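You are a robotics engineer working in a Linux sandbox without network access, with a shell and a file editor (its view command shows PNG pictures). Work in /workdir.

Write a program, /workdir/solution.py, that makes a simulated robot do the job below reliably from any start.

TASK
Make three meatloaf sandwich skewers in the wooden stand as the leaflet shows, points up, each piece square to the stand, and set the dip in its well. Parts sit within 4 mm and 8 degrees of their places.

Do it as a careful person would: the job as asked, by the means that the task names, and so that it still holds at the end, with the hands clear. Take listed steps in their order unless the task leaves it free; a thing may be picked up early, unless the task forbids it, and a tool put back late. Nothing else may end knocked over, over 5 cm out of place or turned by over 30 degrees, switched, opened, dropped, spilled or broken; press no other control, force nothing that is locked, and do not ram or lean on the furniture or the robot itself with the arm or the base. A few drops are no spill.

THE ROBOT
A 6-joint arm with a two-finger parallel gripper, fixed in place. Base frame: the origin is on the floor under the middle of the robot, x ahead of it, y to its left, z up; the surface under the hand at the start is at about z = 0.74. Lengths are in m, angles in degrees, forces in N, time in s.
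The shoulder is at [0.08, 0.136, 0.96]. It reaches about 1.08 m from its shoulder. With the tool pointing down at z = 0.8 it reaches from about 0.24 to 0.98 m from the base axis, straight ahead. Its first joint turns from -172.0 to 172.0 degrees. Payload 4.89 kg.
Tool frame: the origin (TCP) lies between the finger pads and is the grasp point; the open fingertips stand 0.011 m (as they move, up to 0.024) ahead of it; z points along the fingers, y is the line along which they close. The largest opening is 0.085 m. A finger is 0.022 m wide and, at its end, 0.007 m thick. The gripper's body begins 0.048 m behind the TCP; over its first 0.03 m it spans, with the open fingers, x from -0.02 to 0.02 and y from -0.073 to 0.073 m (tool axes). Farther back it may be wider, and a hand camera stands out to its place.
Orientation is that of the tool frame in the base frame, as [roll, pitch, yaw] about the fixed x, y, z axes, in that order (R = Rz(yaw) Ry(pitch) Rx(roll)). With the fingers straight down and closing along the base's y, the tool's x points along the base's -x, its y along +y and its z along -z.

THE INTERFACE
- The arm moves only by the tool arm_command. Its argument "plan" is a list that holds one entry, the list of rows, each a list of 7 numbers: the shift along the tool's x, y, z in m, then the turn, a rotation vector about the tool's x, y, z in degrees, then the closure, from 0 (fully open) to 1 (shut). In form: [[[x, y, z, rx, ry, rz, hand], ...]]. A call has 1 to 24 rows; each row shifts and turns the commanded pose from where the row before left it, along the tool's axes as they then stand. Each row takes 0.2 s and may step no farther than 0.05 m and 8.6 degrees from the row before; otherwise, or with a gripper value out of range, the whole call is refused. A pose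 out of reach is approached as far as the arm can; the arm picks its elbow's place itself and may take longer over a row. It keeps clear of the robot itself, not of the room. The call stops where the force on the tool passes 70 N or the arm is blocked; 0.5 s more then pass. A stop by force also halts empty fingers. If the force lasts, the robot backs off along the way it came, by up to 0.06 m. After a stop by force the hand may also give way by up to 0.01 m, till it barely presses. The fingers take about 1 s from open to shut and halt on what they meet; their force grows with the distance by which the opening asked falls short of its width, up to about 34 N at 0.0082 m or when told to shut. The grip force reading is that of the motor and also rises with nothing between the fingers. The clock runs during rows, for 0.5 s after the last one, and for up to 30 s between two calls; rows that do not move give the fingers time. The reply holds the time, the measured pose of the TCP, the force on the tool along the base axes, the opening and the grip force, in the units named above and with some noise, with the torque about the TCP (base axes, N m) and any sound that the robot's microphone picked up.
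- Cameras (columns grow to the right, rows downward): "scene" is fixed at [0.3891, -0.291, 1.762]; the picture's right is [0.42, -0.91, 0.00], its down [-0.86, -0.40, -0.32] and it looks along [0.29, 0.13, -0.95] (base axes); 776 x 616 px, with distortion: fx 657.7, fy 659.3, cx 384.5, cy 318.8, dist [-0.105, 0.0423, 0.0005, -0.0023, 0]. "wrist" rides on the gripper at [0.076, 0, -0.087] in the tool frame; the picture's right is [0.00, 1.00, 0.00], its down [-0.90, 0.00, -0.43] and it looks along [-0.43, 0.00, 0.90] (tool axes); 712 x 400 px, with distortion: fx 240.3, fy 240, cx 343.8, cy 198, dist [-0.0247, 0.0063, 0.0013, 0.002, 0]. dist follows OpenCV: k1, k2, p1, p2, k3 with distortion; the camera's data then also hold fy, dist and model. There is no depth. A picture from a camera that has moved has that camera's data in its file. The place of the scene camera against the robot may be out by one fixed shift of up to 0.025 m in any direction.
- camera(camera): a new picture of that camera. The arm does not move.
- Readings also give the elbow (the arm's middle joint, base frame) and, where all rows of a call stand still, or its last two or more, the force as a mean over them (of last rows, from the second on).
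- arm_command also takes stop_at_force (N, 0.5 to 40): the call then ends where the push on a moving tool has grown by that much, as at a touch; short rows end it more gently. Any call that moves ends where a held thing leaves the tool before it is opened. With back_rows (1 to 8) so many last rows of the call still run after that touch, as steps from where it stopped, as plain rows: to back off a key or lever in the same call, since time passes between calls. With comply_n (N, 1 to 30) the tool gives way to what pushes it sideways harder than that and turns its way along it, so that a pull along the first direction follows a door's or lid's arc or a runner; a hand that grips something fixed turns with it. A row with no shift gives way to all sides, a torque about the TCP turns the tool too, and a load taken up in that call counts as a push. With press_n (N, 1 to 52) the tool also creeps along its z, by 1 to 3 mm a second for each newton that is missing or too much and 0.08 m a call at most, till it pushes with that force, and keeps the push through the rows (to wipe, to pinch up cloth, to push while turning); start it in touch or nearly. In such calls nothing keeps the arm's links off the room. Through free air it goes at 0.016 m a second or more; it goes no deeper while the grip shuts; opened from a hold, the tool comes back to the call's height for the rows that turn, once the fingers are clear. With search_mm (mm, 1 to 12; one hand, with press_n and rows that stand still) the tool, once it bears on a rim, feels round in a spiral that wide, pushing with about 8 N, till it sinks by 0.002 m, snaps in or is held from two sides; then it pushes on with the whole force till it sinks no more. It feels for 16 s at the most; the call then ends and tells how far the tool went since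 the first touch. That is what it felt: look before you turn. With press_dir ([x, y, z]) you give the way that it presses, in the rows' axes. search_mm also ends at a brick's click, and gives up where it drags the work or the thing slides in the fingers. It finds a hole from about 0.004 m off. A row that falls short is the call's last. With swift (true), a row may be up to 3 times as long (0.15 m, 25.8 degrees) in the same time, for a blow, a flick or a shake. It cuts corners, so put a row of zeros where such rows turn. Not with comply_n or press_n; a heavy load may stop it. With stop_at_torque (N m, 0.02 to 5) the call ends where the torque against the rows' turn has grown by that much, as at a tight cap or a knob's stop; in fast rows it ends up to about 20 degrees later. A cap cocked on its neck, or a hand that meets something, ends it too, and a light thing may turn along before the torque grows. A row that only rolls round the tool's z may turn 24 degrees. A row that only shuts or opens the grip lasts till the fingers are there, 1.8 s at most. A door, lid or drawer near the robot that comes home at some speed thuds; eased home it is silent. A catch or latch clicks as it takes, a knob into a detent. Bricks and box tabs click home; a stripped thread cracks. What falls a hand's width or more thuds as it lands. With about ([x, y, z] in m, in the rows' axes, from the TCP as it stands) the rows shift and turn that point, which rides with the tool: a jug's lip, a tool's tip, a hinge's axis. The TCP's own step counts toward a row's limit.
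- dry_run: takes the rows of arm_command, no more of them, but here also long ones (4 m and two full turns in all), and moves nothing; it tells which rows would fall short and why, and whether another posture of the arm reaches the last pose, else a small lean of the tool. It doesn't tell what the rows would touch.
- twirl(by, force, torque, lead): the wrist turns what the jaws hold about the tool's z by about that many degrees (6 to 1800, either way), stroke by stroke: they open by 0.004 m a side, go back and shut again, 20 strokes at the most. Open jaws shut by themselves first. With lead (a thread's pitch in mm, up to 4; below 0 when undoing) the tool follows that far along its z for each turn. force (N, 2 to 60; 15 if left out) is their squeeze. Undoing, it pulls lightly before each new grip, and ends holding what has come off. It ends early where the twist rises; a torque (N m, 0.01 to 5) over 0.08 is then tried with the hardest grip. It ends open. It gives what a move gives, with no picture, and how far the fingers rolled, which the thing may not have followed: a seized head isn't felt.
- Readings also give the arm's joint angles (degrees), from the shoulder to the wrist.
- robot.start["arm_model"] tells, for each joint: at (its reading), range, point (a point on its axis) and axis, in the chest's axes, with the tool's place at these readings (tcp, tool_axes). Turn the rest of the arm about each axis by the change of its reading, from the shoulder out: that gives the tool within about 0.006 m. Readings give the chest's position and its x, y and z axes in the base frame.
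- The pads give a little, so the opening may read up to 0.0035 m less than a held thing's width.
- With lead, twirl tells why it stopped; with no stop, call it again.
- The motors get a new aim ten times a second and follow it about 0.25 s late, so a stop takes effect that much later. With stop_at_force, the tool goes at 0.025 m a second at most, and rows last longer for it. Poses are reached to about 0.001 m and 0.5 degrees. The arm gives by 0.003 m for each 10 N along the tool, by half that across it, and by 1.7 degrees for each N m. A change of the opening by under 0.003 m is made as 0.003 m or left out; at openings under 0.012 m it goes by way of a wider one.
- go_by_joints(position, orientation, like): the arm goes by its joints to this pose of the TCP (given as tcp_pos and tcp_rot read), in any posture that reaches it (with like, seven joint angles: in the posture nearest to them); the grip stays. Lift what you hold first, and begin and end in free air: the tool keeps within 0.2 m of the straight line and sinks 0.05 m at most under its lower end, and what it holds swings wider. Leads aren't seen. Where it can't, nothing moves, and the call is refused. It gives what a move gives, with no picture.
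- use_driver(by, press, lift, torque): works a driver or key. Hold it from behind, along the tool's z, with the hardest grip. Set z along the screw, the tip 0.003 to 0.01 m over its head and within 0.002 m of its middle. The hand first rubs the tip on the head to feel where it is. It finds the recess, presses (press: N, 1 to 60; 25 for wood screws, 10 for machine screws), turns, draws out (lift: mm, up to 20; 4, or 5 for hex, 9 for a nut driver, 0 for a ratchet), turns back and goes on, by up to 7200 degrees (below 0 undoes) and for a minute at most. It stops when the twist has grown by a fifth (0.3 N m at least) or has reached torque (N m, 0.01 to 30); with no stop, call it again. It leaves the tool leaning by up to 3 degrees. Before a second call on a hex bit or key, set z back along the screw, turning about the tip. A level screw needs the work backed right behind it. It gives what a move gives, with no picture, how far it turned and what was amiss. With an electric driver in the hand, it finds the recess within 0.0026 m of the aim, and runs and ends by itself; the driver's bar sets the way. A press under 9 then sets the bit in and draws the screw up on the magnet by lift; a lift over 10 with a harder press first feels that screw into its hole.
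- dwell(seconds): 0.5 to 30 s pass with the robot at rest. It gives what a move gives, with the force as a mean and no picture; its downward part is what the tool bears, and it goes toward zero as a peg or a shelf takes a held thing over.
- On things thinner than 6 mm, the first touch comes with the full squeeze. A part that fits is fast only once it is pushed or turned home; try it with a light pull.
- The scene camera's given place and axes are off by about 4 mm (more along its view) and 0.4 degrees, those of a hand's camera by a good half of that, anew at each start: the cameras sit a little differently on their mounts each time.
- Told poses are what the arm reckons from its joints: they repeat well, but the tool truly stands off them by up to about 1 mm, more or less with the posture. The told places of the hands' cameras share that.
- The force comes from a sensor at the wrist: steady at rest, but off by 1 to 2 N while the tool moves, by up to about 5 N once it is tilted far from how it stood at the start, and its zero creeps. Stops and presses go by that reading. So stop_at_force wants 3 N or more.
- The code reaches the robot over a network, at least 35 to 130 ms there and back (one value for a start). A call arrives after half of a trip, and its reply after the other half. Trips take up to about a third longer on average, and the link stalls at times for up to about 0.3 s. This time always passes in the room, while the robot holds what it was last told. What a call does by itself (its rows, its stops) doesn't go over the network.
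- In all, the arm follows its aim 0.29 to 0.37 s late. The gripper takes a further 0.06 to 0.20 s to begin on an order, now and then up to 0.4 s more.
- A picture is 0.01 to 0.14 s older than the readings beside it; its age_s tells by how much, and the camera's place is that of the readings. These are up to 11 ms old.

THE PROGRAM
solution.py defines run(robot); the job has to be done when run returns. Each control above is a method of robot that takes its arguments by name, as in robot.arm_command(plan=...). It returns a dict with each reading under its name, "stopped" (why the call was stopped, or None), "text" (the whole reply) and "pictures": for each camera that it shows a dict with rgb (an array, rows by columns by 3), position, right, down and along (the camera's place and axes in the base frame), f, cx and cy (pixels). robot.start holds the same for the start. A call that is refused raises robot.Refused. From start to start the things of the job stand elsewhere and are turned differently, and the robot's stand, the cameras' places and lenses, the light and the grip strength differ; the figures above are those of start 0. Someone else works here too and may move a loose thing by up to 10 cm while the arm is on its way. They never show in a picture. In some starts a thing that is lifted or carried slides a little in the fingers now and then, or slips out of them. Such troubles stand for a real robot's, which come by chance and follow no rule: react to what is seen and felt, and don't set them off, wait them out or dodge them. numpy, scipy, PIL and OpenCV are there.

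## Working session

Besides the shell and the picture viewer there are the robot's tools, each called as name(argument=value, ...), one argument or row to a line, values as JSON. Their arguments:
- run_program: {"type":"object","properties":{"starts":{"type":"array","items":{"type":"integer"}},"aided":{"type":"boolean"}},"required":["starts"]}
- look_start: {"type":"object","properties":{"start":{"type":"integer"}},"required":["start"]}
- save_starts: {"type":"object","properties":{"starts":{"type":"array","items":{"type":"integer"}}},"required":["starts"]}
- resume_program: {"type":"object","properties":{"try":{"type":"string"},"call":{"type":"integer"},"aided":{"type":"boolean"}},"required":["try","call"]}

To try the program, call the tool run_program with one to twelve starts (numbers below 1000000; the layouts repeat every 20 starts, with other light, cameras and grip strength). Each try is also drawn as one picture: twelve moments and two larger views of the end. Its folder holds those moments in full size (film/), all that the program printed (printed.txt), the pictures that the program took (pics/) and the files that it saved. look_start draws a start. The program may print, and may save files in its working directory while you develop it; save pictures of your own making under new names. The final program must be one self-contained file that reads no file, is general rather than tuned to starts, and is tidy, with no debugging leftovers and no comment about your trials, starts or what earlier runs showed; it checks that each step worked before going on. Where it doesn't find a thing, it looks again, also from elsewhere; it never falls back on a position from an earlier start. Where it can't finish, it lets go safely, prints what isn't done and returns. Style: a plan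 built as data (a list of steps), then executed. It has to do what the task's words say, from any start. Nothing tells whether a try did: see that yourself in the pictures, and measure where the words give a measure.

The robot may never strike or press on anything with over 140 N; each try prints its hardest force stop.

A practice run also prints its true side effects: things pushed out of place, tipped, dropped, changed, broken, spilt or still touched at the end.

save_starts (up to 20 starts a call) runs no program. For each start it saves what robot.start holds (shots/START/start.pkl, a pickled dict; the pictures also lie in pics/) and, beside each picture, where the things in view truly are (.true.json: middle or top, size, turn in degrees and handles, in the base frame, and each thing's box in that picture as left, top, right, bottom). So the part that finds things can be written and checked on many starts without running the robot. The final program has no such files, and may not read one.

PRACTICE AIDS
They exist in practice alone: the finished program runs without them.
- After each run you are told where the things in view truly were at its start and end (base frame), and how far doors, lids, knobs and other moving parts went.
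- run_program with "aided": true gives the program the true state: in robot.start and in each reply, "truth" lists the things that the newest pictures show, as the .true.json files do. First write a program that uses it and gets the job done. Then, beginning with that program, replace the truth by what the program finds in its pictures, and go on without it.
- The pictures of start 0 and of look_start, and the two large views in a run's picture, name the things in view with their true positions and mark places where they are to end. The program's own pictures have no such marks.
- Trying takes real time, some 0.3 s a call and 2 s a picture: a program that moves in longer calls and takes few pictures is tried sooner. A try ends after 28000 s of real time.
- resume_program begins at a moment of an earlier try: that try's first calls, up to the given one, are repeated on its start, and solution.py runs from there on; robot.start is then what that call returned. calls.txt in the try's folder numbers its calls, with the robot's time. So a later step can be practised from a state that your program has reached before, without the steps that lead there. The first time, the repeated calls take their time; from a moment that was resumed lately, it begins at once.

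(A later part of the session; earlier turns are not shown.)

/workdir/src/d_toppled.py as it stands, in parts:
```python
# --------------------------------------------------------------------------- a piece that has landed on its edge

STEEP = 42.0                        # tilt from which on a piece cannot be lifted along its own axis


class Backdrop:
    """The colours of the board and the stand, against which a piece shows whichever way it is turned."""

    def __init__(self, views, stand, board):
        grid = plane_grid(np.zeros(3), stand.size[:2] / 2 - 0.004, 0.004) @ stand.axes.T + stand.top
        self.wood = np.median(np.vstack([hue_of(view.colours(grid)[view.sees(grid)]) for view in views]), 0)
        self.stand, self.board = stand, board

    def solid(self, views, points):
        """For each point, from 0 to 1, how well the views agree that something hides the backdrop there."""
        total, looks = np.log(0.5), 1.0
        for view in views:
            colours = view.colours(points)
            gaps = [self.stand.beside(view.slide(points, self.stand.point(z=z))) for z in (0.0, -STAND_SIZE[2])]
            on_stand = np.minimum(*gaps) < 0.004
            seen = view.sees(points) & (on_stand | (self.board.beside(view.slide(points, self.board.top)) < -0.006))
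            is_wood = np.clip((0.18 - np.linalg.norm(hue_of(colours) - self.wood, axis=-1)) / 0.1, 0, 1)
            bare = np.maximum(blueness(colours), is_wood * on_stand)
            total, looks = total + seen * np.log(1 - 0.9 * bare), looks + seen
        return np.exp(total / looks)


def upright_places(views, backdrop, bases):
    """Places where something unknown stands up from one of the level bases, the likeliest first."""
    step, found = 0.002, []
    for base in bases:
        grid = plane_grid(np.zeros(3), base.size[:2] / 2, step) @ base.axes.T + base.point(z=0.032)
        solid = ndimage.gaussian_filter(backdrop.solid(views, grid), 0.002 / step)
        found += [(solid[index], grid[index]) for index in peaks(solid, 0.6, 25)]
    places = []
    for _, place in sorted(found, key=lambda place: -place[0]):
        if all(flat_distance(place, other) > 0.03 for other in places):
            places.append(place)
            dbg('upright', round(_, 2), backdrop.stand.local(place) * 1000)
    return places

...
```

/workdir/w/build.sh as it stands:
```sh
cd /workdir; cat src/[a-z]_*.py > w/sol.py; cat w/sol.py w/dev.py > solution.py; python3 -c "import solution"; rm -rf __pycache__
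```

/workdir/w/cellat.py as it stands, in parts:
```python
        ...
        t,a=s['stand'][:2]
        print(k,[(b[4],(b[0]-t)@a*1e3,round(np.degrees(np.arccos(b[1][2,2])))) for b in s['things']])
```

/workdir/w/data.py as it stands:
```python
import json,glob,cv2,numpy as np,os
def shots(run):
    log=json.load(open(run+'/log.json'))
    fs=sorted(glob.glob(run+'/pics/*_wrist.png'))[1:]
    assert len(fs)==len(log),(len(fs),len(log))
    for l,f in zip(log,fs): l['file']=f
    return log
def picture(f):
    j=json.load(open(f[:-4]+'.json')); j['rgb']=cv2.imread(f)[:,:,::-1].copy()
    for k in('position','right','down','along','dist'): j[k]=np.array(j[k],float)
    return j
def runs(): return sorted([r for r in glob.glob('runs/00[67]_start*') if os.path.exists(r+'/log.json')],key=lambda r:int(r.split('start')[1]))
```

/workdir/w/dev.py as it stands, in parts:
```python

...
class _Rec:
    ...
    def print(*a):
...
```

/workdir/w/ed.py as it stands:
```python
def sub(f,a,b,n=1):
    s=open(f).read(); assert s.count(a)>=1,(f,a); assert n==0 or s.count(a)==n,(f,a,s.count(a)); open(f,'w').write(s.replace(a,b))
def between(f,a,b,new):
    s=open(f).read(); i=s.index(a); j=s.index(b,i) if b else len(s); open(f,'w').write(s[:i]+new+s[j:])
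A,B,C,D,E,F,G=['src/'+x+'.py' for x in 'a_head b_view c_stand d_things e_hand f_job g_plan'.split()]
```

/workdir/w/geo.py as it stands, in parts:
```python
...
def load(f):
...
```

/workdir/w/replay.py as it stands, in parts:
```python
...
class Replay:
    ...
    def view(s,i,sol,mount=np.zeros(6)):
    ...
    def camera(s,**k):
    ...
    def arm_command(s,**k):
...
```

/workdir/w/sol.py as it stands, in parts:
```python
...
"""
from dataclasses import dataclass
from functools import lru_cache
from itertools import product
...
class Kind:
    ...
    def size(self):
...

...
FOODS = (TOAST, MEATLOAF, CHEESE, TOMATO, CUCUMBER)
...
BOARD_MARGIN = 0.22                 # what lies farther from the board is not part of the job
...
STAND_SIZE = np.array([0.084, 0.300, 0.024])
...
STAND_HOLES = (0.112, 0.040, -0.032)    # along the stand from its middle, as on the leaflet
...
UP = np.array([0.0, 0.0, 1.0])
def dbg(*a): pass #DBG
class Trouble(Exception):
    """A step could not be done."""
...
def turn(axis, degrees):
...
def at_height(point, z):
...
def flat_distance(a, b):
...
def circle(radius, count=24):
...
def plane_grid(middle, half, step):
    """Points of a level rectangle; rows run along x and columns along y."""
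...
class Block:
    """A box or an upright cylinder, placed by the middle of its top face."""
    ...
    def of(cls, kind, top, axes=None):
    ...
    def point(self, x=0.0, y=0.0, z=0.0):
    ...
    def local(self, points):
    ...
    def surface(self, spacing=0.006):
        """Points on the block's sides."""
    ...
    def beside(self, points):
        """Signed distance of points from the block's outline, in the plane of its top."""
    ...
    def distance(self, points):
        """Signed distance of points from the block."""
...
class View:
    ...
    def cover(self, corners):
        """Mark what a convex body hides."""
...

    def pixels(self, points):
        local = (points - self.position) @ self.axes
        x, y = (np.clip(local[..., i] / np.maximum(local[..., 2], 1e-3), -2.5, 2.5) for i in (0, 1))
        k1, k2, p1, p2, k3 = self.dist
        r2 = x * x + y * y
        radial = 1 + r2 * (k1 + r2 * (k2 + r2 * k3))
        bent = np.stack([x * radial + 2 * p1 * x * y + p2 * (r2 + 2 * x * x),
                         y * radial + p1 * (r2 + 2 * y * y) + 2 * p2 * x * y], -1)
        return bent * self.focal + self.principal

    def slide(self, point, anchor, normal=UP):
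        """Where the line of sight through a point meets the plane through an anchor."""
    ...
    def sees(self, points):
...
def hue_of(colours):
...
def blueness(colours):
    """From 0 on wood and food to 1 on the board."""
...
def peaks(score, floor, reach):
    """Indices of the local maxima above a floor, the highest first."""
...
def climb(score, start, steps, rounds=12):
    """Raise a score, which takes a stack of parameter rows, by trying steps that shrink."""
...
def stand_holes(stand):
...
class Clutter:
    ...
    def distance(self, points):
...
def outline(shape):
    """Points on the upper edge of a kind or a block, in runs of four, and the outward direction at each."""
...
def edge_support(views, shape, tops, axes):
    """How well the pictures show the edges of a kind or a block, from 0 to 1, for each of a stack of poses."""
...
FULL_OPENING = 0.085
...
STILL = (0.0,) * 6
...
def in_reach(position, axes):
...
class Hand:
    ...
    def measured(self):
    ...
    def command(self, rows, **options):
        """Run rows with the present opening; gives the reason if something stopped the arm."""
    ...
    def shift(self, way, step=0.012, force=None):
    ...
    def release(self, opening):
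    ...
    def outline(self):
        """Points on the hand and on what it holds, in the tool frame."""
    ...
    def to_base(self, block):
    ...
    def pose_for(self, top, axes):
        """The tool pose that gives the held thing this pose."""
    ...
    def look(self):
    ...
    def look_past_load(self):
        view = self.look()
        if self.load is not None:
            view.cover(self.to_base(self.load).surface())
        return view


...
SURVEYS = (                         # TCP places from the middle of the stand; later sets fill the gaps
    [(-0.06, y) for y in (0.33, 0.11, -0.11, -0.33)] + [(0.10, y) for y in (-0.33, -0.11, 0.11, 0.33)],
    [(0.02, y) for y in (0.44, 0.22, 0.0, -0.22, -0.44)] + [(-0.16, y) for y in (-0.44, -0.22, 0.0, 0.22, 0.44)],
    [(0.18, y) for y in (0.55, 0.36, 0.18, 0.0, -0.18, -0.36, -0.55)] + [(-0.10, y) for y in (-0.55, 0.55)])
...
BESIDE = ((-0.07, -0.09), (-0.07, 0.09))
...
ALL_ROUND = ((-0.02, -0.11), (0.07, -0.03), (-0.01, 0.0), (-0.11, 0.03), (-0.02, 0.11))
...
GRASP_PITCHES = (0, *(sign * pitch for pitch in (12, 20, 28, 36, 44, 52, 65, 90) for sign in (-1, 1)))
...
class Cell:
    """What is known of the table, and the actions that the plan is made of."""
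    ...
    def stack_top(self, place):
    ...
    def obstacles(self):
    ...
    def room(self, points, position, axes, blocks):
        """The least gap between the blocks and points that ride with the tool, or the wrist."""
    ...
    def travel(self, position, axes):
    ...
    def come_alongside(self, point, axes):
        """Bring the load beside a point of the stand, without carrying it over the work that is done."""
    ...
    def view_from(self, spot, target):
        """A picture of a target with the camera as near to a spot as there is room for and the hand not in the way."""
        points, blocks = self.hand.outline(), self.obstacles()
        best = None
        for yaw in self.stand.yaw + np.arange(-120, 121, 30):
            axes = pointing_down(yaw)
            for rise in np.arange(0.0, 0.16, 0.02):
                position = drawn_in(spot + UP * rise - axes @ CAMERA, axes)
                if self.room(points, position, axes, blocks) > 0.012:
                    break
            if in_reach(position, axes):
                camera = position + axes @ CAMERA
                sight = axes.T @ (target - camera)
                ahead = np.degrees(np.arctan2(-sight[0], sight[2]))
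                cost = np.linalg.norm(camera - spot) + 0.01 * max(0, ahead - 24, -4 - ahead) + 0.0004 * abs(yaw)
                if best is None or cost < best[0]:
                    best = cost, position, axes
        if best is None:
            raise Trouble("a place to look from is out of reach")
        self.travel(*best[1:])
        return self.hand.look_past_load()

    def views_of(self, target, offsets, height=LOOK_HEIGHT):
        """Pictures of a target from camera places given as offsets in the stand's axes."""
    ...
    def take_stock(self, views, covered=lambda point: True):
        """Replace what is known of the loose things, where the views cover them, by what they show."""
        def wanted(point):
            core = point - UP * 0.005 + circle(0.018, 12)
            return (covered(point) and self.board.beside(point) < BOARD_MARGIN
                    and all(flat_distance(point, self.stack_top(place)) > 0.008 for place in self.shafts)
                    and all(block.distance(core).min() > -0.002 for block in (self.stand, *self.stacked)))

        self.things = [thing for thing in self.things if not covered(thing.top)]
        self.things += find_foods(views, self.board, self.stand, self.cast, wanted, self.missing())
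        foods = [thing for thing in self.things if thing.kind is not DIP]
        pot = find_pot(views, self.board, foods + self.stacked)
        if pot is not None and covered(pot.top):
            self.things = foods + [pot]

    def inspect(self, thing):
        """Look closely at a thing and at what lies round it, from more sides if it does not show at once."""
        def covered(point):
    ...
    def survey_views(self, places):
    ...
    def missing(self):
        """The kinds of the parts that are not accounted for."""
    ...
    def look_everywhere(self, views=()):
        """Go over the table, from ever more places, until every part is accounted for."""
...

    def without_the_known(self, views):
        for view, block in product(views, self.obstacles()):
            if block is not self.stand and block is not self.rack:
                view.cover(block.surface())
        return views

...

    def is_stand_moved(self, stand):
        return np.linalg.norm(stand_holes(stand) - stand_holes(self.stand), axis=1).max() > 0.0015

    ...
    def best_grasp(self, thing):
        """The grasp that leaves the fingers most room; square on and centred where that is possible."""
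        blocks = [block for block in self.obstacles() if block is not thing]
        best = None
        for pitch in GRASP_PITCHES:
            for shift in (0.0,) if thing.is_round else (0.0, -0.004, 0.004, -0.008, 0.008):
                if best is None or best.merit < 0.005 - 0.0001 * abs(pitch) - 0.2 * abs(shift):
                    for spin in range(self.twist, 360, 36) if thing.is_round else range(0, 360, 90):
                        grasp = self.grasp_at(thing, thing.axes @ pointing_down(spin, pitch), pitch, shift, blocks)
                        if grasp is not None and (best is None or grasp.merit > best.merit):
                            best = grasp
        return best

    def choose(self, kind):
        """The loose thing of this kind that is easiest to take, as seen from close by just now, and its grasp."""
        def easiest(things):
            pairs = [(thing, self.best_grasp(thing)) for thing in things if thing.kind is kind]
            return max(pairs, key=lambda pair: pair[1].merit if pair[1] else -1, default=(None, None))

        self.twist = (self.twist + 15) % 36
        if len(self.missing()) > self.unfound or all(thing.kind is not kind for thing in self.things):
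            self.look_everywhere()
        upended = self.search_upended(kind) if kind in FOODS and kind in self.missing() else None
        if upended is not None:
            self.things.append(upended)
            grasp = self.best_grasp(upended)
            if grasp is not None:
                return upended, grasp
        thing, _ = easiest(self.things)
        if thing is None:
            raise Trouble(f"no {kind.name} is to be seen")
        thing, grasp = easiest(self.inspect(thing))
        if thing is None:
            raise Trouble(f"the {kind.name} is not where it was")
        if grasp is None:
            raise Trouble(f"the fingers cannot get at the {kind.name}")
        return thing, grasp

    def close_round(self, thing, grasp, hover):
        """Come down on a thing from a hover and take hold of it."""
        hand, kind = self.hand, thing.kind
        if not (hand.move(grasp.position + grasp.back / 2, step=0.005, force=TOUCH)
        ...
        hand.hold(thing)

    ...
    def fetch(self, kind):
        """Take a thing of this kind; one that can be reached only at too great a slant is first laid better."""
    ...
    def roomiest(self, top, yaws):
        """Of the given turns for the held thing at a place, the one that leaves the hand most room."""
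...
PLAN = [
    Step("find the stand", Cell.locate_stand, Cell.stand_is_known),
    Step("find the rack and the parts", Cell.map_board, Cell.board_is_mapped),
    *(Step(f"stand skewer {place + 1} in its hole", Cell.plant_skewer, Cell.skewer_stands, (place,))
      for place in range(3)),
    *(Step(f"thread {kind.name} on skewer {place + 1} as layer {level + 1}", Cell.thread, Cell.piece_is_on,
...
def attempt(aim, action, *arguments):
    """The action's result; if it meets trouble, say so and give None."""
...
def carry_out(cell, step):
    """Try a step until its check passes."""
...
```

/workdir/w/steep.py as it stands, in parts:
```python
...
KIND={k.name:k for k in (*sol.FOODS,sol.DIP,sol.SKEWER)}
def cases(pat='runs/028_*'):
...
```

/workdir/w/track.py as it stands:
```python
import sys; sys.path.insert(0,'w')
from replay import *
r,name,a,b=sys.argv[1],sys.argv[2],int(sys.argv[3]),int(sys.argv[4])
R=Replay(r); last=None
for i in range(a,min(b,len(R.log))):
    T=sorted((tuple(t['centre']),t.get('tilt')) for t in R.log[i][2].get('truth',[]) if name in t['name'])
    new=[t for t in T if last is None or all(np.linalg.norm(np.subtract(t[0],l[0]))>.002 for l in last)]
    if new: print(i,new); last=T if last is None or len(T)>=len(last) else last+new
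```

```bash
cd /workdir && awk '/STAGED tomato/,0' runs/029_start60/full.txt | cut -c1-170 | grep -v "release\|shaft\|fit_stand\|upright" | head -36; python3 w/track.py runs/029_start60 tomato 540 1336; python3 w/track.py runs/029_start60 meatloaf 340 700 | awk 'NR<3 || /\), \(\(/'; python3 - <<'E'
import sys; sys.path.insert(0,'w')
from replay import *
import sol
rows=[]
for run,a,b,name in (('runs/029_start60',640,692,'tomato'),('runs/029_start65',1021,1033,'toast'),('runs/029_start68',679,691,'tomato'),('runs/029_start67',418,444,'meatloaf')):
    R=Replay(run); ims=[]
    c={'60':[0.673,-0.031,0.794],'65':[0.624,-0.057,0.811],'68':[0.6018,-0.1982,0.8002],'67':[0.717,0.011,0.798]}[run[-2:]]
    for i in [i for i in range(a,b) if i in R.file][-6:]:
        v=R.view(i,sol); u,w=np.round(v.pixels(np.array(c))).astype(int)
        im=cv2.copyMakeBorder(v.rgb.astype(np.uint8),70,70,70,70,0)[w:w+140,u:u+140]
        ims.append(cv2.resize(im[:,:,::-1],(210,210)) if im.shape[:2]==(140,140) else np.zeros((210,210,3),np.uint8))
    ims+= [np.zeros((210,210,3),np.uint8)]*(6-len(ims))
    rows.append(np.hstack(ims))
cv2.imwrite('w/a.png',np.vstack(rows))
E
```

```text
STAGED tomato L2 P0 [13 67 18] tilt 20
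   . 558 STEP thread tomato on skewer 1 as layer 3 747.5
   . 582 look_everywhere 7 ['tomato']
   . 603 look_everywhere 7 ['tomato']
   . 623 look_everywhere 7 ['tomato']
   . 651 upended [14.3916 68.6403 18.7677] 34 0.5
   . 661 upended [  -0.1727 -107.9599   18.0802] 41 0.13
   . 671 upended [ -5.9502 -32.7724  44.7979] 73 0.39
   . 671 take tomato [ 0.675  -0.0261  0.7986] yaw 79.9 tilt 34.4 heading -82.5 lean 36.0 open 51.0 merit -3.4
   . 675 lies_as_known (array([-3.0313,  1.2812,  0.    ]), array([0.4787]))
thread tomato on skewer 1 as layer 3: the tomato is not where it was
   . 675 STEP thread tomato on skewer 1 as layer 3 934.1
thread tomato on skewer 1 as layer 3: the tomato is not where it was
   . 709 look_everywhere 7 ['tomato']
   . 730 look_everywhere 7 ['tomato']
   . 750 look_everywhere 7 ['tomato']
   . 755 fit_stacked tomato [-2.025  1.875  0.375] 0.0 0.4 [184.9141 137.6084 113.1309] 0.26
   . 761 fit_stacked tomato [-0.375 -3.45  -3.9  ] 0.0 0.38 [154.3281 115.5723  95.832 ] 0.27
   . 761 STEP thread tomato on skewer 1 as layer 3 1071.0
   . 784 look_everywhere 7 ['tomato']
   . 805 look_everywhere 7 ['tomato']
   . 825 look_everywhere 7 ['tomato']
   . 853 upended [13.4889 68.817  19.7521] 40 0.49
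   . 863 upended [ -2.1314 -31.2012  51.2061] 58 0.28
   . 873 upended [   1.9967 -113.6737   17.1373] 57 0.15
   . 883 upended [ 2.0604 56.1576 51.7745] 79 0.46
thread tomato on skewer 1 as layer 3: the tomato is not where it was
   . 910 look_everywhere 7 ['tomato']
   . 931 look_everywhere 7 ['tomato']
   . 951 look_everywhere 7 ['tomato']
   . 956 fit_stacked tomato [ 0.1875  1.2    -1.9125] 0.0 0.41 [175.7607 131.2422 107.9863] 0.27
   . 962 fit_stacked tomato [-2.7375 -2.775  -1.3875] 0.0 0.33 [155.5068 116.894   97.3604] 0.27
   . 962 STEP thread tomato on skewer 1 as layer 3 1434.8
   . 985 look_everywhere 7 ['tomato']
   . 1006 look_everywhere 7 ['tomato']
   . 1026 look_everywhere 7 ['tomato']
540 [((0.501, -0.298, 0.789), 0)]
543 [((0.501, -0.298, 0.818), 0)]
545 [((0.603, -0.138, 0.821), 32)]
547 [((0.602, -0.138, 0.896), 32)]
549 [((0.667, -0.021, 0.901), 54)]
551 [((0.673, -0.031, 0.794), 20)]
340 [((0.567, -0.383, 0.76), 0), ((0.661, 0.008, 0.798), 0), ((0.668, -0.494, 0.748), 0)]
342 [((0.667, -0.494, 0.779), 0)]
432 [((0.645, -0.091, 0.821), 37), ((0.661, -0.053, 0.823), 15), ((0.661, 0.014, 0.798), 0)]
434 [((0.645, -0.091, 0.891), 37), ((0.661, -0.047, 0.861), 56)]
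```

View /workdir/w/a.png

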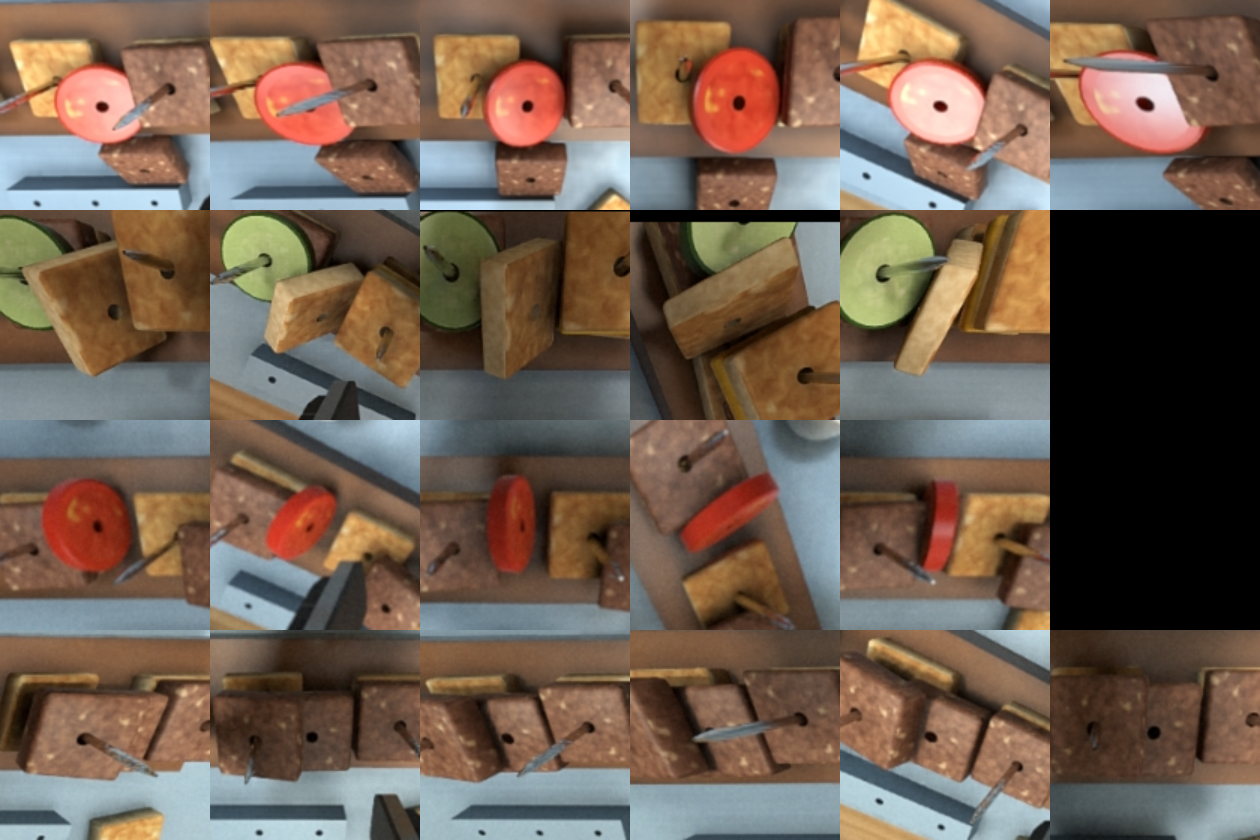

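```bash
cd /workdir && cp -r src w/src_v7a && python3 - <<'E'
import sys; sys.path.insert(0,'w')
from ed import *
T='src/d_toppled.py'
open(T,'w').write('''# --------------------------------------------------------------------------- a piece that has landed on its edge

STEEP = 42.0                        # tilt from which on a piece cannot be lifted along its own axis


class Backdrop:
    """The board and the stand in some views, against which a piece shows whichever way it is turned."""

    def __init__(self, views, stand, board, known):
        self.stand, self.board = stand, board
        self.views = [view.without(known) for view in views]
        grid = plane_grid(np.zeros(3), stand.size[:2] / 2 - 0.004, 0.004) @ stand.axes.T + stand.top
        self.wood = np.median(np.vstack([hue_of(view.colours(grid)[view.sees(grid)]) for view in self.views]), 0)

    def hidden(self, points):
        """For each point, from 0 to 1, how well the views agree that something unknown hides the backdrop there."""
        total, looks = np.log(0.5), 1.0
        for view in self.views:
            colours = view.colours(points)
            gaps = [self.stand.beside(view.slide(points, self.stand.point(z=z))) for z in (0.0, -STAND_SIZE[2])]
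            on_stand = np.minimum(*gaps) < 0.004
            seen = view.sees(points) & (on_stand | (self.board.beside(view.slide(points, self.board.top)) < -0.006))
            is_wood = np.clip((0.18 - np.linalg.norm(hue_of(colours) - self.wood, axis=-1)) / 0.1, 0, 1)
            bare = np.maximum(blueness(colours), is_wood * on_stand)
            total, looks = total + seen * np.log(1 - 0.9 * bare), looks + seen
        return np.exp(total / looks)


def upright_places(backdrop, bases):
    """Places where something unknown stands up from one of the level bases, the likeliest first."""
    step, found = 0.002, []
    for base in bases:
        grid = plane_grid(np.zeros(3), base.size[:2] / 2, step) @ base.axes.T + base.point(z=0.032)
        hidden = ndimage.gaussian_filter(backdrop.hidden(grid), 1.0)
        found += [(hidden[index], grid[index]) for index in peaks(hidden, 0.6, 25)]
    places = []
    for _, place in sorted(found, key=lambda place: -place[0]):
        if all(flat_distance(place, other) > 0.03 for other in places):
            places.append(place)
            dbg('upright', round(_, 2), backdrop.stand.local(place) * 1000)
    return places


def fit_upended(views, backdrop, kind, place, solids):
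    """The pose of a piece that stands on its edge or leans among solids near a place, and the support that it has."""
    rim = outline(kind)[0][:, 1] * 0.92
    core = np.vstack([rim * share + UP * side * (kind.height / 2 - 0.002) for side in (-1, 1) for share in (1, 0.5)])

    def axes_of(rows):
        return Rotation.from_euler("ZYZ", rows[:, 3:], degrees=True).as_matrix()

    def body(rows):
        return rows[:, None, :3] + np.einsum("nij,kj->nki", axes_of(rows), core)

    def rests(rows):
        """1 for a pose that touches the solids, down to 0 for one that floats or is sunk in them."""
        points = body(rows)
        gap = np.min([solid.distance(points).min(1) for solid in solids], axis=0)
        return np.clip(2 - np.abs(gap - 0.002) / 0.003, 0, 1)

    def filled(rows):
        return backdrop.hidden(body(rows)).mean(1)

    def score(rows):
        axes = axes_of(rows)
        tops = rows[:, :3] + axes[:, :, 2] * kind.height / 2
        return edge_support(views, kind, tops, axes) * filled(rows) * rests(rows)

    middles = np.vstack([plane_grid(at_height(place, z), (0.02, 0.02), 0.004).reshape(-1, 3)
                         for z in backdrop.board.top[2] + np.arange(0.015, 0.11, 0.004)])
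    gaps = np.min([solid.distance(middles) for solid in solids], axis=0)
    middles = middles[(gaps > 0.003) & (gaps < 0.027)]
    rows = []
    for tilt in (30, 45, 60, 75, 90):
        stack = np.array([(*middle, azimuth, tilt, 0) for middle in middles for azimuth in range(0, 360, 15)])
        stack = stack[rests(stack) > 0.8]
        stack = stack[np.argsort(-filled(stack))[:400]]
        rows += list(stack[np.argsort(-score(stack))[:2]])
    row, _ = max((climb(score, row, (0.001, 0.001, 0.001, 3, 3, 0), 10) for row in rows), key=lambda fit: fit[1])
    row, support = climb(score, row, (0.0005, 0.0005, 0.0005, 1.5, 1.5, 0 if kind.is_round else 3), 12)
    axes = axes_of(row[None])[0]
    axes = axes if axes[2, 2] > 0 else axes @ turn("y", 180)
    return Block.of(kind, row[:3] + axes[:, 2] * kind.height / 2, axes), support
''')
sub(A,'from dataclasses import dataclass\n','from copy import copy\nfrom dataclasses import dataclass\n')
sub(A,'''    def pixels(self, points):''','''    def without(self, blocks):
        """A copy in which all that shows of some blocks is marked as hidden."""
        view = copy(self)
        view.clear = self.clear.copy()
        for block in blocks:
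            view.cover(block.surface())
        return view

    def pixels(self, points):''')
sub(E,'''        view = self.look()
        if self.load is not None:
            view.cover(self.to_base(self.load).surface())
        return view
''','''        return self.look().without([] if self.load is None else [self.to_base(self.load)])
''')
between(F,'    def without_the_known','    def is_stand_moved','''    def backdrop_of(self, views):
        known = [block for block in self.obstacles() if block is not self.stand and block is not self.rack]
        return Backdrop(views, self.stand, self.board, known)

    def search_upended(self, kind):
        """Look for a piece that shows no hole because it stands on its edge; None if there is none."""
        bases = [self.board, self.stand, *(stack[-1] for stack in self.stacks if stack)]
        best, piece = 0.42, None
        for place in upright_places(self.backdrop_of(self.survey_views(SURVEYS[0])), bases)[:4]:
            if best < 0.5:
                fit, support = self.inspect_upended(kind, place)
                if support > best:
                    best, piece = support, fit
        return piece

    def inspect_upended(self, kind, place):
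        views = self.views_of(place, ALL_ROUND)
        backdrop = self.backdrop_of(views)
        near = [piece for piece in self.stacked if piece.beside(place) < 0.05]
        for view in views:
            view.screens = near
        fit, support = fit_upended(views, backdrop, kind, place, [self.board, self.stand, *near])
        dbg('upended', self.stand.local(fit.middle) * 1000, round(fit.tilt), round(support, 2))
        return fit, support

''')
E
cat > w/t_steep.py <<'E'
from steep import *
import time,cv2,os
sol.dbg=lambda *a:None
def extra():
    D=pickle.load(open('w/steep_extra.pkl','rb')) if os.path.exists('w/steep_extra.pkl') else []
    for d in D:
        R=Replay('runs/'+d['run']); i0,i1,i2=d['calls']
        d['survey']=[R.view(i,sol,d['mount']) for i in range(i0,i1) if i in R.file]
        d['close']=[R.view(i,sol,d['mount']) for i in range(i1,i2) if i in R.file]
        d['B']={n:[sol.Block(t,a,s,rd,KIND.get(k)) for t,a,s,rd,k in v] for n,v in d['blocks'].items()}
        d['c']=np.array(d['truth']['centre']); yield d
rows=[]; part=int(sys.argv[1])
for n,d in enumerate([*cases(),*extra()]):
    if n%2!=part: continue
    B=d['B']; st,bd=B['stand'][0],B['board'][0]; kind=KIND[d['kind']]
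    known=B['things']+B['stacked']+[sol.Block(sol.at_height(h,st.top[2]+0.085),np.eye(3),np.array([.012,.012,.105]),True) for h in sol.stand_holes(st)]
    t0=time.time(); tops={}
    for b in B['stacked']: tops[int(np.argmin([sol.flat_distance(b.top,h) for h in sol.stand_holes(st)]))]=b
    bases=[bd,st,*tops.values()]; P=sol.upright_places(sol.Backdrop(d['survey'],st,bd,known),bases)
    idx=[i for i,p in enumerate(P) if sol.flat_distance(p,d['c'])<0.03]
    print(d['run'],d['kind'],d['truth']['tilt'],np.round(st.local(d['c'])*1e3).astype(int),'places',len(P),idx)
    V=d['close'] if len(d['close'])==5 else [d['close'][i] for i in (0,2,4,5,7)]; ims=[]
    for i in idx[:1]+[j for j in range(len(P)) if j not in idx][:1]:
        for v in V: v.screens=()
        bk=sol.Backdrop(V,st,bd,known); near=[p for p in B['stacked'] if p.beside(P[i])<0.05]
        for v in V: v.screens=near
        t0=time.time(); b,s=sol.fit_upended(V,bk,kind,P[i],[bd,st,*near])
        print('      place',np.round(st.local(P[i])*1e3).astype(int),'err',(b.middle-d['c'])*1e3,'tilt %.0f sup %.2f %.1fs'%(b.tilt,s,time.time()-t0),flush=True)
        if not ims:
          for v in V:
            u,w=np.round(v.pixels(d['c'])).astype(int); im=v.rgb.astype(np.uint8).copy()
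            for q in v.pixels(b.surface(1)): cv2.circle(im,tuple(np.round(q).astype(int).tolist()),0,(0,255,0),-1)
            im=cv2.copyMakeBorder(im,50,50,50,50,0)[w:w+100,u:u+100]
            ims.append(im[:,:,::-1] if im.shape[:2]==(100,100) else np.zeros((100,100,3),np.uint8))
          rows.append(np.hstack(ims))
cv2.imwrite('w/a%d.png'%part,np.vstack(rows))
E
sh w/build.sh; (timeout 500 python3 w/cellat.py runs/029_start68 670 > w/o68.txt 2>&1); python3 - <<'E'
import pickle
out=[]
for run,key,calls,kind,c,tilt in (('029_start65',1004,(1004,1021,1032),'toast',[0.624,-0.057,0.811],61),('029_start68',670,(662,679,690),'tomato',None,70)):
    s=pickle.load(open('runs/%s/snaps.pkl'%run,'rb'))[key]
    if c is None: c=s['stand'][0]+s['stand'][1]@[-.009,-.003,.024]
    out.append(dict(run=run,kind=kind,truth=dict(centre=c,tilt=tilt),calls=calls,mount=s['mount'],cast=s['cast'],blocks=dict(stand=[s['stand']],board=[s['board']],things=s['things'],stacked=sum(s['stacks'],[]))))
pickle.dump(out,open('w/steep_extra.pkl','wb'))
E
cat w/o68.txt | tail -2
```

```text
                                  ~~~~~^^^^^^^^^^^^^^^^^^^^^^^^^^^^^^^^^^
ValueError: cannot convert float NaN to integerTraceback (most recent call last):
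  File "<stdin>", line 89, in <module>
  File "/workdir/w/ed.py", line 2, in sub
    s=open(f).read(); assert s.count(a)>=1,(f,a); assert n==0 or s.count(a)==n,(f,a,s.count(a)); open(f,'w').write(s.replace(a,b))
                             ^^^^^^^^^^^^^
AssertionError: ('src/a_head.py', '    def pixels(self, points):')
```

```bash
cd /workdir && export OMP_NUM_THREADS=1; (timeout 570 python3 w/t_steep.py 0 > w/o0.txt 2>&1 &) ; timeout 570 python3 w/t_steep.py 1 > w/o1.txt 2>&1; sleep 45; cat w/o0.txt w/o1.txt
```

```text
Traceback (most recent call last):
  File "/workdir/w/t_steep.py", line 19, in <module>
    bases=[bd,st,*tops.values()]; P=sol.upright_places(sol.Backdrop(d['survey'],st,bd,known),bases)
                                                       ~~~~~~~~~~~~^^^^^^^^^^^^^^^^^^^^^^^^^
  File "/workdir/w/sol.py", line 838, in __init__
    self.views = [view.without(known) for view in views]
                  ^^^^^^^^^^^^
AttributeError: 'View' object has no attribute 'without'
Traceback (most recent call last):
  File "/workdir/w/t_steep.py", line 19, in <module>
    bases=[bd,st,*tops.values()]; P=sol.upright_places(sol.Backdrop(d['survey'],st,bd,known),bases)
                                                       ~~~~~~~~~~~~^^^^^^^^^^^^^^^^^^^^^^^^^
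  File "/workdir/w/sol.py", line 838, in __init__
    self.views = [view.without(known) for view in views]
                  ^^^^^^^^^^^^
AttributeError: 'View' object has no attribute 'without'
```

```bash
cd /workdir && python3 - <<'E'
import sys; sys.path.insert(0,'w')
from ed import *
sub(B,'''    def pixels(self, points):''','''    def without(self, blocks):
        """A copy in which all that shows of some blocks is marked as hidden."""
        view = copy(self)
        view.clear = self.clear.copy()
        for block in blocks:
            view.cover(block.surface())
        return view

    def pixels(self, points):''')
sub(E,'''        view = self.look()
        if self.load is not None:
            view.cover(self.to_base(self.load).surface())
        return view
''','''        return self.look().without([] if self.load is None else [self.to_base(self.load)])
''')
between(F,'    def without_the_known','    def is_stand_moved','''    def backdrop_of(self, views):
        known = [block for block in self.obstacles() if block is not self.stand and block is not self.rack]
        return Backdrop(views, self.stand, self.board, known)

    def search_upended(self, kind):
        """Look for a piece that shows no hole because it stands on its edge; None if there is none."""
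        bases = [self.board, self.stand, *(stack[-1] for stack in self.stacks if stack)]
        best, piece = 0.42, None
        for place in upright_places(self.backdrop_of(self.survey_views(SURVEYS[0])), bases)[:4]:
            if best < 0.5:
                fit, support = self.inspect_upended(kind, place)
                if support > best:
                    best, piece = support, fit
        return piece

    def inspect_upended(self, kind, place):
        views = self.views_of(place, ALL_ROUND)
        backdrop = self.backdrop_of(views)
        near = [piece for piece in self.stacked if piece.beside(place) < 0.05]
        for view in views:
            view.screens = near
        fit, support = fit_upended(views, backdrop, kind, place, [self.board, self.stand, *near])
        dbg('upended', self.stand.local(fit.middle) * 1000, round(fit.tilt), round(support, 2))
        return fit, support

''')
sub('w/cellat.py','np.arccos(b[1][2,2])','np.arccos(min(1,b[1][2,2]))')
E
sh w/build.sh; export OMP_NUM_THREADS=1; (timeout 570 python3 w/t_steep.py 0 > w/o0.txt 2>&1 &) ; timeout 570 python3 w/t_steep.py 1 > w/o1.txt 2>&1; sleep 45; cat w/o0.txt w/o1.txt
```

```text
028_start60 toast 90 [-62 148  -1] places 2 [0]
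      place [-59 130   8] err [ 0.26  0.21 -0.55] tilt 89 sup 0.52 20.0s
      place [  14 -102    8] err [  67.86 -245.01   18.66] tilt 44 sup 0.25 19.4s
028_start60 cheese 56 [  49 -109   -2] places 6 [0]
      place [ 42 -92   8] err [-0.28 -0.12  0.92] tilt 58 sup 0.60 17.5s
      place [61 42  8] err [ -9.77 148.97  14.69] tilt 58 sup 0.42 24.7s
028_start65 meatloaf 90 [ 99 108  -1] places 5 [0]
      place [ 88 112   8] err [0.31 0.87 0.03] tilt 89 sup 0.62 15.0s
      place [-40 125   8] err [-137.63   -2.3    22.08] tilt 88 sup 0.35 20.6s
028_start67 toast 90 [-7 61 24] places 4 [0]
      place [-12  66   8] err [-0.07  0.16 -1.36] tilt 88 sup 0.57 19.9s
      place [-16 100  46] err [ 9.03 50.23  7.73] tilt 21 sup 0.28 24.6s
028_start67 meatloaf 46 [-73  56  -1] places 7 [1]
      place [-60  66   8] err [-0.94  0.43 -2.32] tilt 48 sup 0.57 21.8s
      place [-54   2   8] err [ 14.05 -51.26   1.35] tilt 22 sup 0.48 24.6s
029_start68 tomato 70 [-9 -3 24] places 3 [0]
      place [-28  -6  32] err [-0.9   0.29 -1.02] tilt 69 sup 0.45 37.0s
      place [ 14 -40  60] err [  1.23 -15.21  10.2 ] tilt 24 sup 0.20 25.8s
028_start60 toast 90 [56 59 -1] places 4 [0, 1]
      place [63 44  8] err [0.47 1.11 0.41] tilt 89 sup 0.53 18.4s
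      place [-59 132   8] err [-117.81   88.43    0.3 ] tilt 89 sup 0.39 21.3s
028_start65 toast 134 [-25  71  22] places 4 [1, 3]
      place [-34  59   8] err [ 0.63  0.63 -0.03] tilt 47 sup 0.60 24.7s
      place [-40 123   8] err [-12.75  33.5    0.72] tilt 81 sup 0.33 24.7s
028_start65 tomato 94 [ -7 113  67] places 8 [5, 7]
      place [-6 90 62] err [-12.75 -11.29 -15.73] tilt 86 sup 0.29 22.4s
      place [ 90 112   8] err [105.19  -7.59 -66.88] tilt 90 sup 0.46 13.5s
028_start67 toast 90 [-21  35  24] places 3 []
      place [-12  66   8] err [14.2  26.15 -1.08] tilt 88 sup 0.51 20.7s
029_start65 toast 61 [14 -2 36] places 5 [0, 2]
      place [34 -8 32] err [ 0.02  3.66 -5.65] tilt 62 sup 0.39 59.3s
      place [  14 -102    8] err [-15.65 -97.   -11.12] tilt 63 sup 0.21 29.7s
```

```bash
cd /workdir && python3 - <<'E'
import sys; sys.path.insert(0,'w')
from ed import *
sub(F,'best, piece = 0.42, None','best, piece = 0.33, None')
sub(F,'if best < 0.5:','if best < 0.44:')
between(F,'        def wanted(point):','        self.things = [thing for thing in self.things if not covered','''        def wanted(point):
            solids, core = (self.stand, *self.stacked), point - UP * 0.005 + circle(0.018, 12)
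            return (covered(point) and self.board.beside(point) < BOARD_MARGIN
                    and (point[2] < self.board.top[2] + 0.05 or self.stand.beside(point) < 0.02)
                    and all(flat_distance(point, self.stack_top(place)) > 0.008 for place in self.shafts)
                    and all(block.distance(point) > 0.005 for block in (self.board, *solids))
                    and all(block.distance(core).min() > -0.002 for block in solids))

''')
sub(F,'''        best = None
        for pitch in GRASP_PITCHES:''','''        spins = list(range(self.twist, 360, 36) if thing.is_round else range(0, 360, 90))
        if thing.is_round and thing.tilt > 5:
            level = np.degrees(np.arctan2(thing.axes[2, 1], thing.axes[2, 0]))      # with the jaws at equal height
            spins += [level, level + 180]
        best = None
        for pitch in GRASP_PITCHES:''')
sub(F,'for spin in range(self.twist, 360, 36) if thing.is_round else range(0, 360, 90):','for spin in spins:')
between(F,'    def choose(self, kind):','    def close_round','''    def is_in_the_way(self, thing):
        """Whether a loose thing lies on the stand or against it, where it must not be built over."""
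        return self.stand.beside(thing.middle) < 0.018 and thing.top[2] > self.stand.top[2] - 0.005

    def choose(self, kind):
        """The loose thing of this kind to take next, as seen from close by just now, and its grasp."""
        def first_of(things):
            pairs = [(thing, self.best_grasp(thing)) for thing in things if thing.kind is kind]
            return max(pairs, key=lambda pair: (self.is_in_the_way(pair[0]), pair[1].merit if pair[1] else -1),
                       default=(None, None))

        self.twist = (self.twist + 15) % 36
        if len(self.missing()) > self.unfound or all(thing.kind is not kind for thing in self.things):
            self.look_everywhere()
        found = self.search_upended(kind) if kind in self.missing() else []
        if not found:
            guess, _ = first_of(self.things)
            if guess is None:
                raise Trouble(f"no {kind.name} is to be seen")
            found = self.inspect(guess)
            if not found and guess.tilt > 20 and kind in self.missing():
                found = self.search_upended(kind, [guess.middle])
        thing, grasp = first_of(found)
        if thing is None:
            raise Trouble(f"the {kind.name} is not where it was")
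        if grasp is None:
            raise Trouble(f"the fingers cannot get at the {kind.name}")
        return thing, grasp

''')
between(F,'    def search_upended','    def inspect_upended','''    def search_upended(self, kind, places=None):
        """Look for a piece that shows no hole because it stands on its edge; gives it in a list, if there is one."""
        if kind not in FOODS:
            return []
        if places is None:
            bases = [self.board, self.stand, *(stack[-1] for stack in self.stacks if stack)]
            places = upright_places(self.backdrop_of(self.survey_views(SURVEYS[0])), bases)[:4]
        best, found = 0.33, []
        for place in places:
            if best < 0.44:
                piece, support = self.inspect_upended(kind, place)
                if support > best:
                    best, found = support, [piece]
        self.things += found
        return found

''')
E
cat > w/exp7.py <<'E'

def run(robot):
    seed=int(abs(robot.start['tcp_pos'][0])*1e6+abs(robot.start['tcp_pos'][1])*1e5)
    rng=np.random.default_rng(seed+SEED)
    cell=Cell(robot); hand=cell.hand
    staged={int(rng.integers(5,8)),int(rng.integers(8,11)),int(rng.integers(11,14)),int(rng.integers(14,17))}
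    for i,step in enumerate(PLAN):
        if i in staged:
            place,level,kind=step.arguments
            try:
                cell.fetch(kind)
                if rng.random()<GAP:
                    g=int(rng.integers(2)); y=(STAND_HOLES[g]+STAND_HOLES[g+1])/2; mode='gap'
                    best=None
                    for yaw in (90,-90):
                        for tilt in (55,-55):
                            axes=cell.stand.axes@turn('z',yaw)@turn('y',tilt)
                            top=cell.stand.point(rng.uniform(-.012,.012),y,0.125)+axes[:,2]*kind.height/2
                            pose=hand.pose_for(top,axes)
                            if in_reach(*pose) and cell.room(hand.outline(),*pose,cell.obstacles())>0.003: best=pose
                    if best is None: raise Trouble('no staging pose')
                    cell.travel(*best); hand.release(kind.width+0.012)
                else:
                    top=cell.stack_top(place)+UP*kind.height; y=STAND_HOLES[place]
                    axes=cell.roomiest(top+UP*0.01,(90,-90)); goal=at_height(top,cell.point_z+kind.height+0.016)
                    cell.come_alongside(goal,axes)
                    side=np.sign(cell.stand.local(hand.to_base(hand.load).top)[0]); x=rng.uniform(0.006,0.06); mode='perp %.0f'%(x*1e3)
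                    cell.travel(*hand.pose_for(goal+cell.stand.axes[:,0]*side*(x+0.03),axes))
                    cl=1-hand.opening/FULL_OPENING; w=hand.axes.T@(-side*cell.stand.axes[:,0])*0.024
                    robot.arm_command(plan=[[[*w,0,0,0,cl],[*(w*.25),0,0,0,cl-.1],[0,0,0,0,0,0,cl-.1]]])
                    hand.load=None; hand.opening+=0.0085
                hand.command([STILL]*4); hand.position,hand.axes=hand.measured(); hand.shift(UP*0.04)
                cell.views_of(cell.stand.point(0,y,0),BESIDE[:1],0.2)
                for t in robot.camera(camera='wrist')['truth']:
                    c=np.array(t['centre'])
                    if kind.name in t['name'] and all(np.linalg.norm(c-o.middle)>0.012 for o in cell.things+cell.stacked):
                        print('STAGED',mode,kind.name,'L%d P%d'%(level,place),np.round(cell.stand.local(c)*1e3).astype(int),'tilt',t.get('tilt'))
            except Trouble as e:
                print('   staging trouble:',e)
                if hand.load is not None: attempt('x',cell.lay_down)
            if attempt(step.aim, step.check, cell, *step.arguments): continue
        if not carry_out(cell,step):
            attempt("let go", cell.let_go); print('NOT DONE',step.aim); return
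    print('done')
SEED=0; GAP=0.4
E
sh w/build.sh; cat w/sol.py w/exp7.py w/dev.py > solution.py; python3 -c "import ast;ast.parse(open('solution.py').read())"
```

```text
(no output)
```

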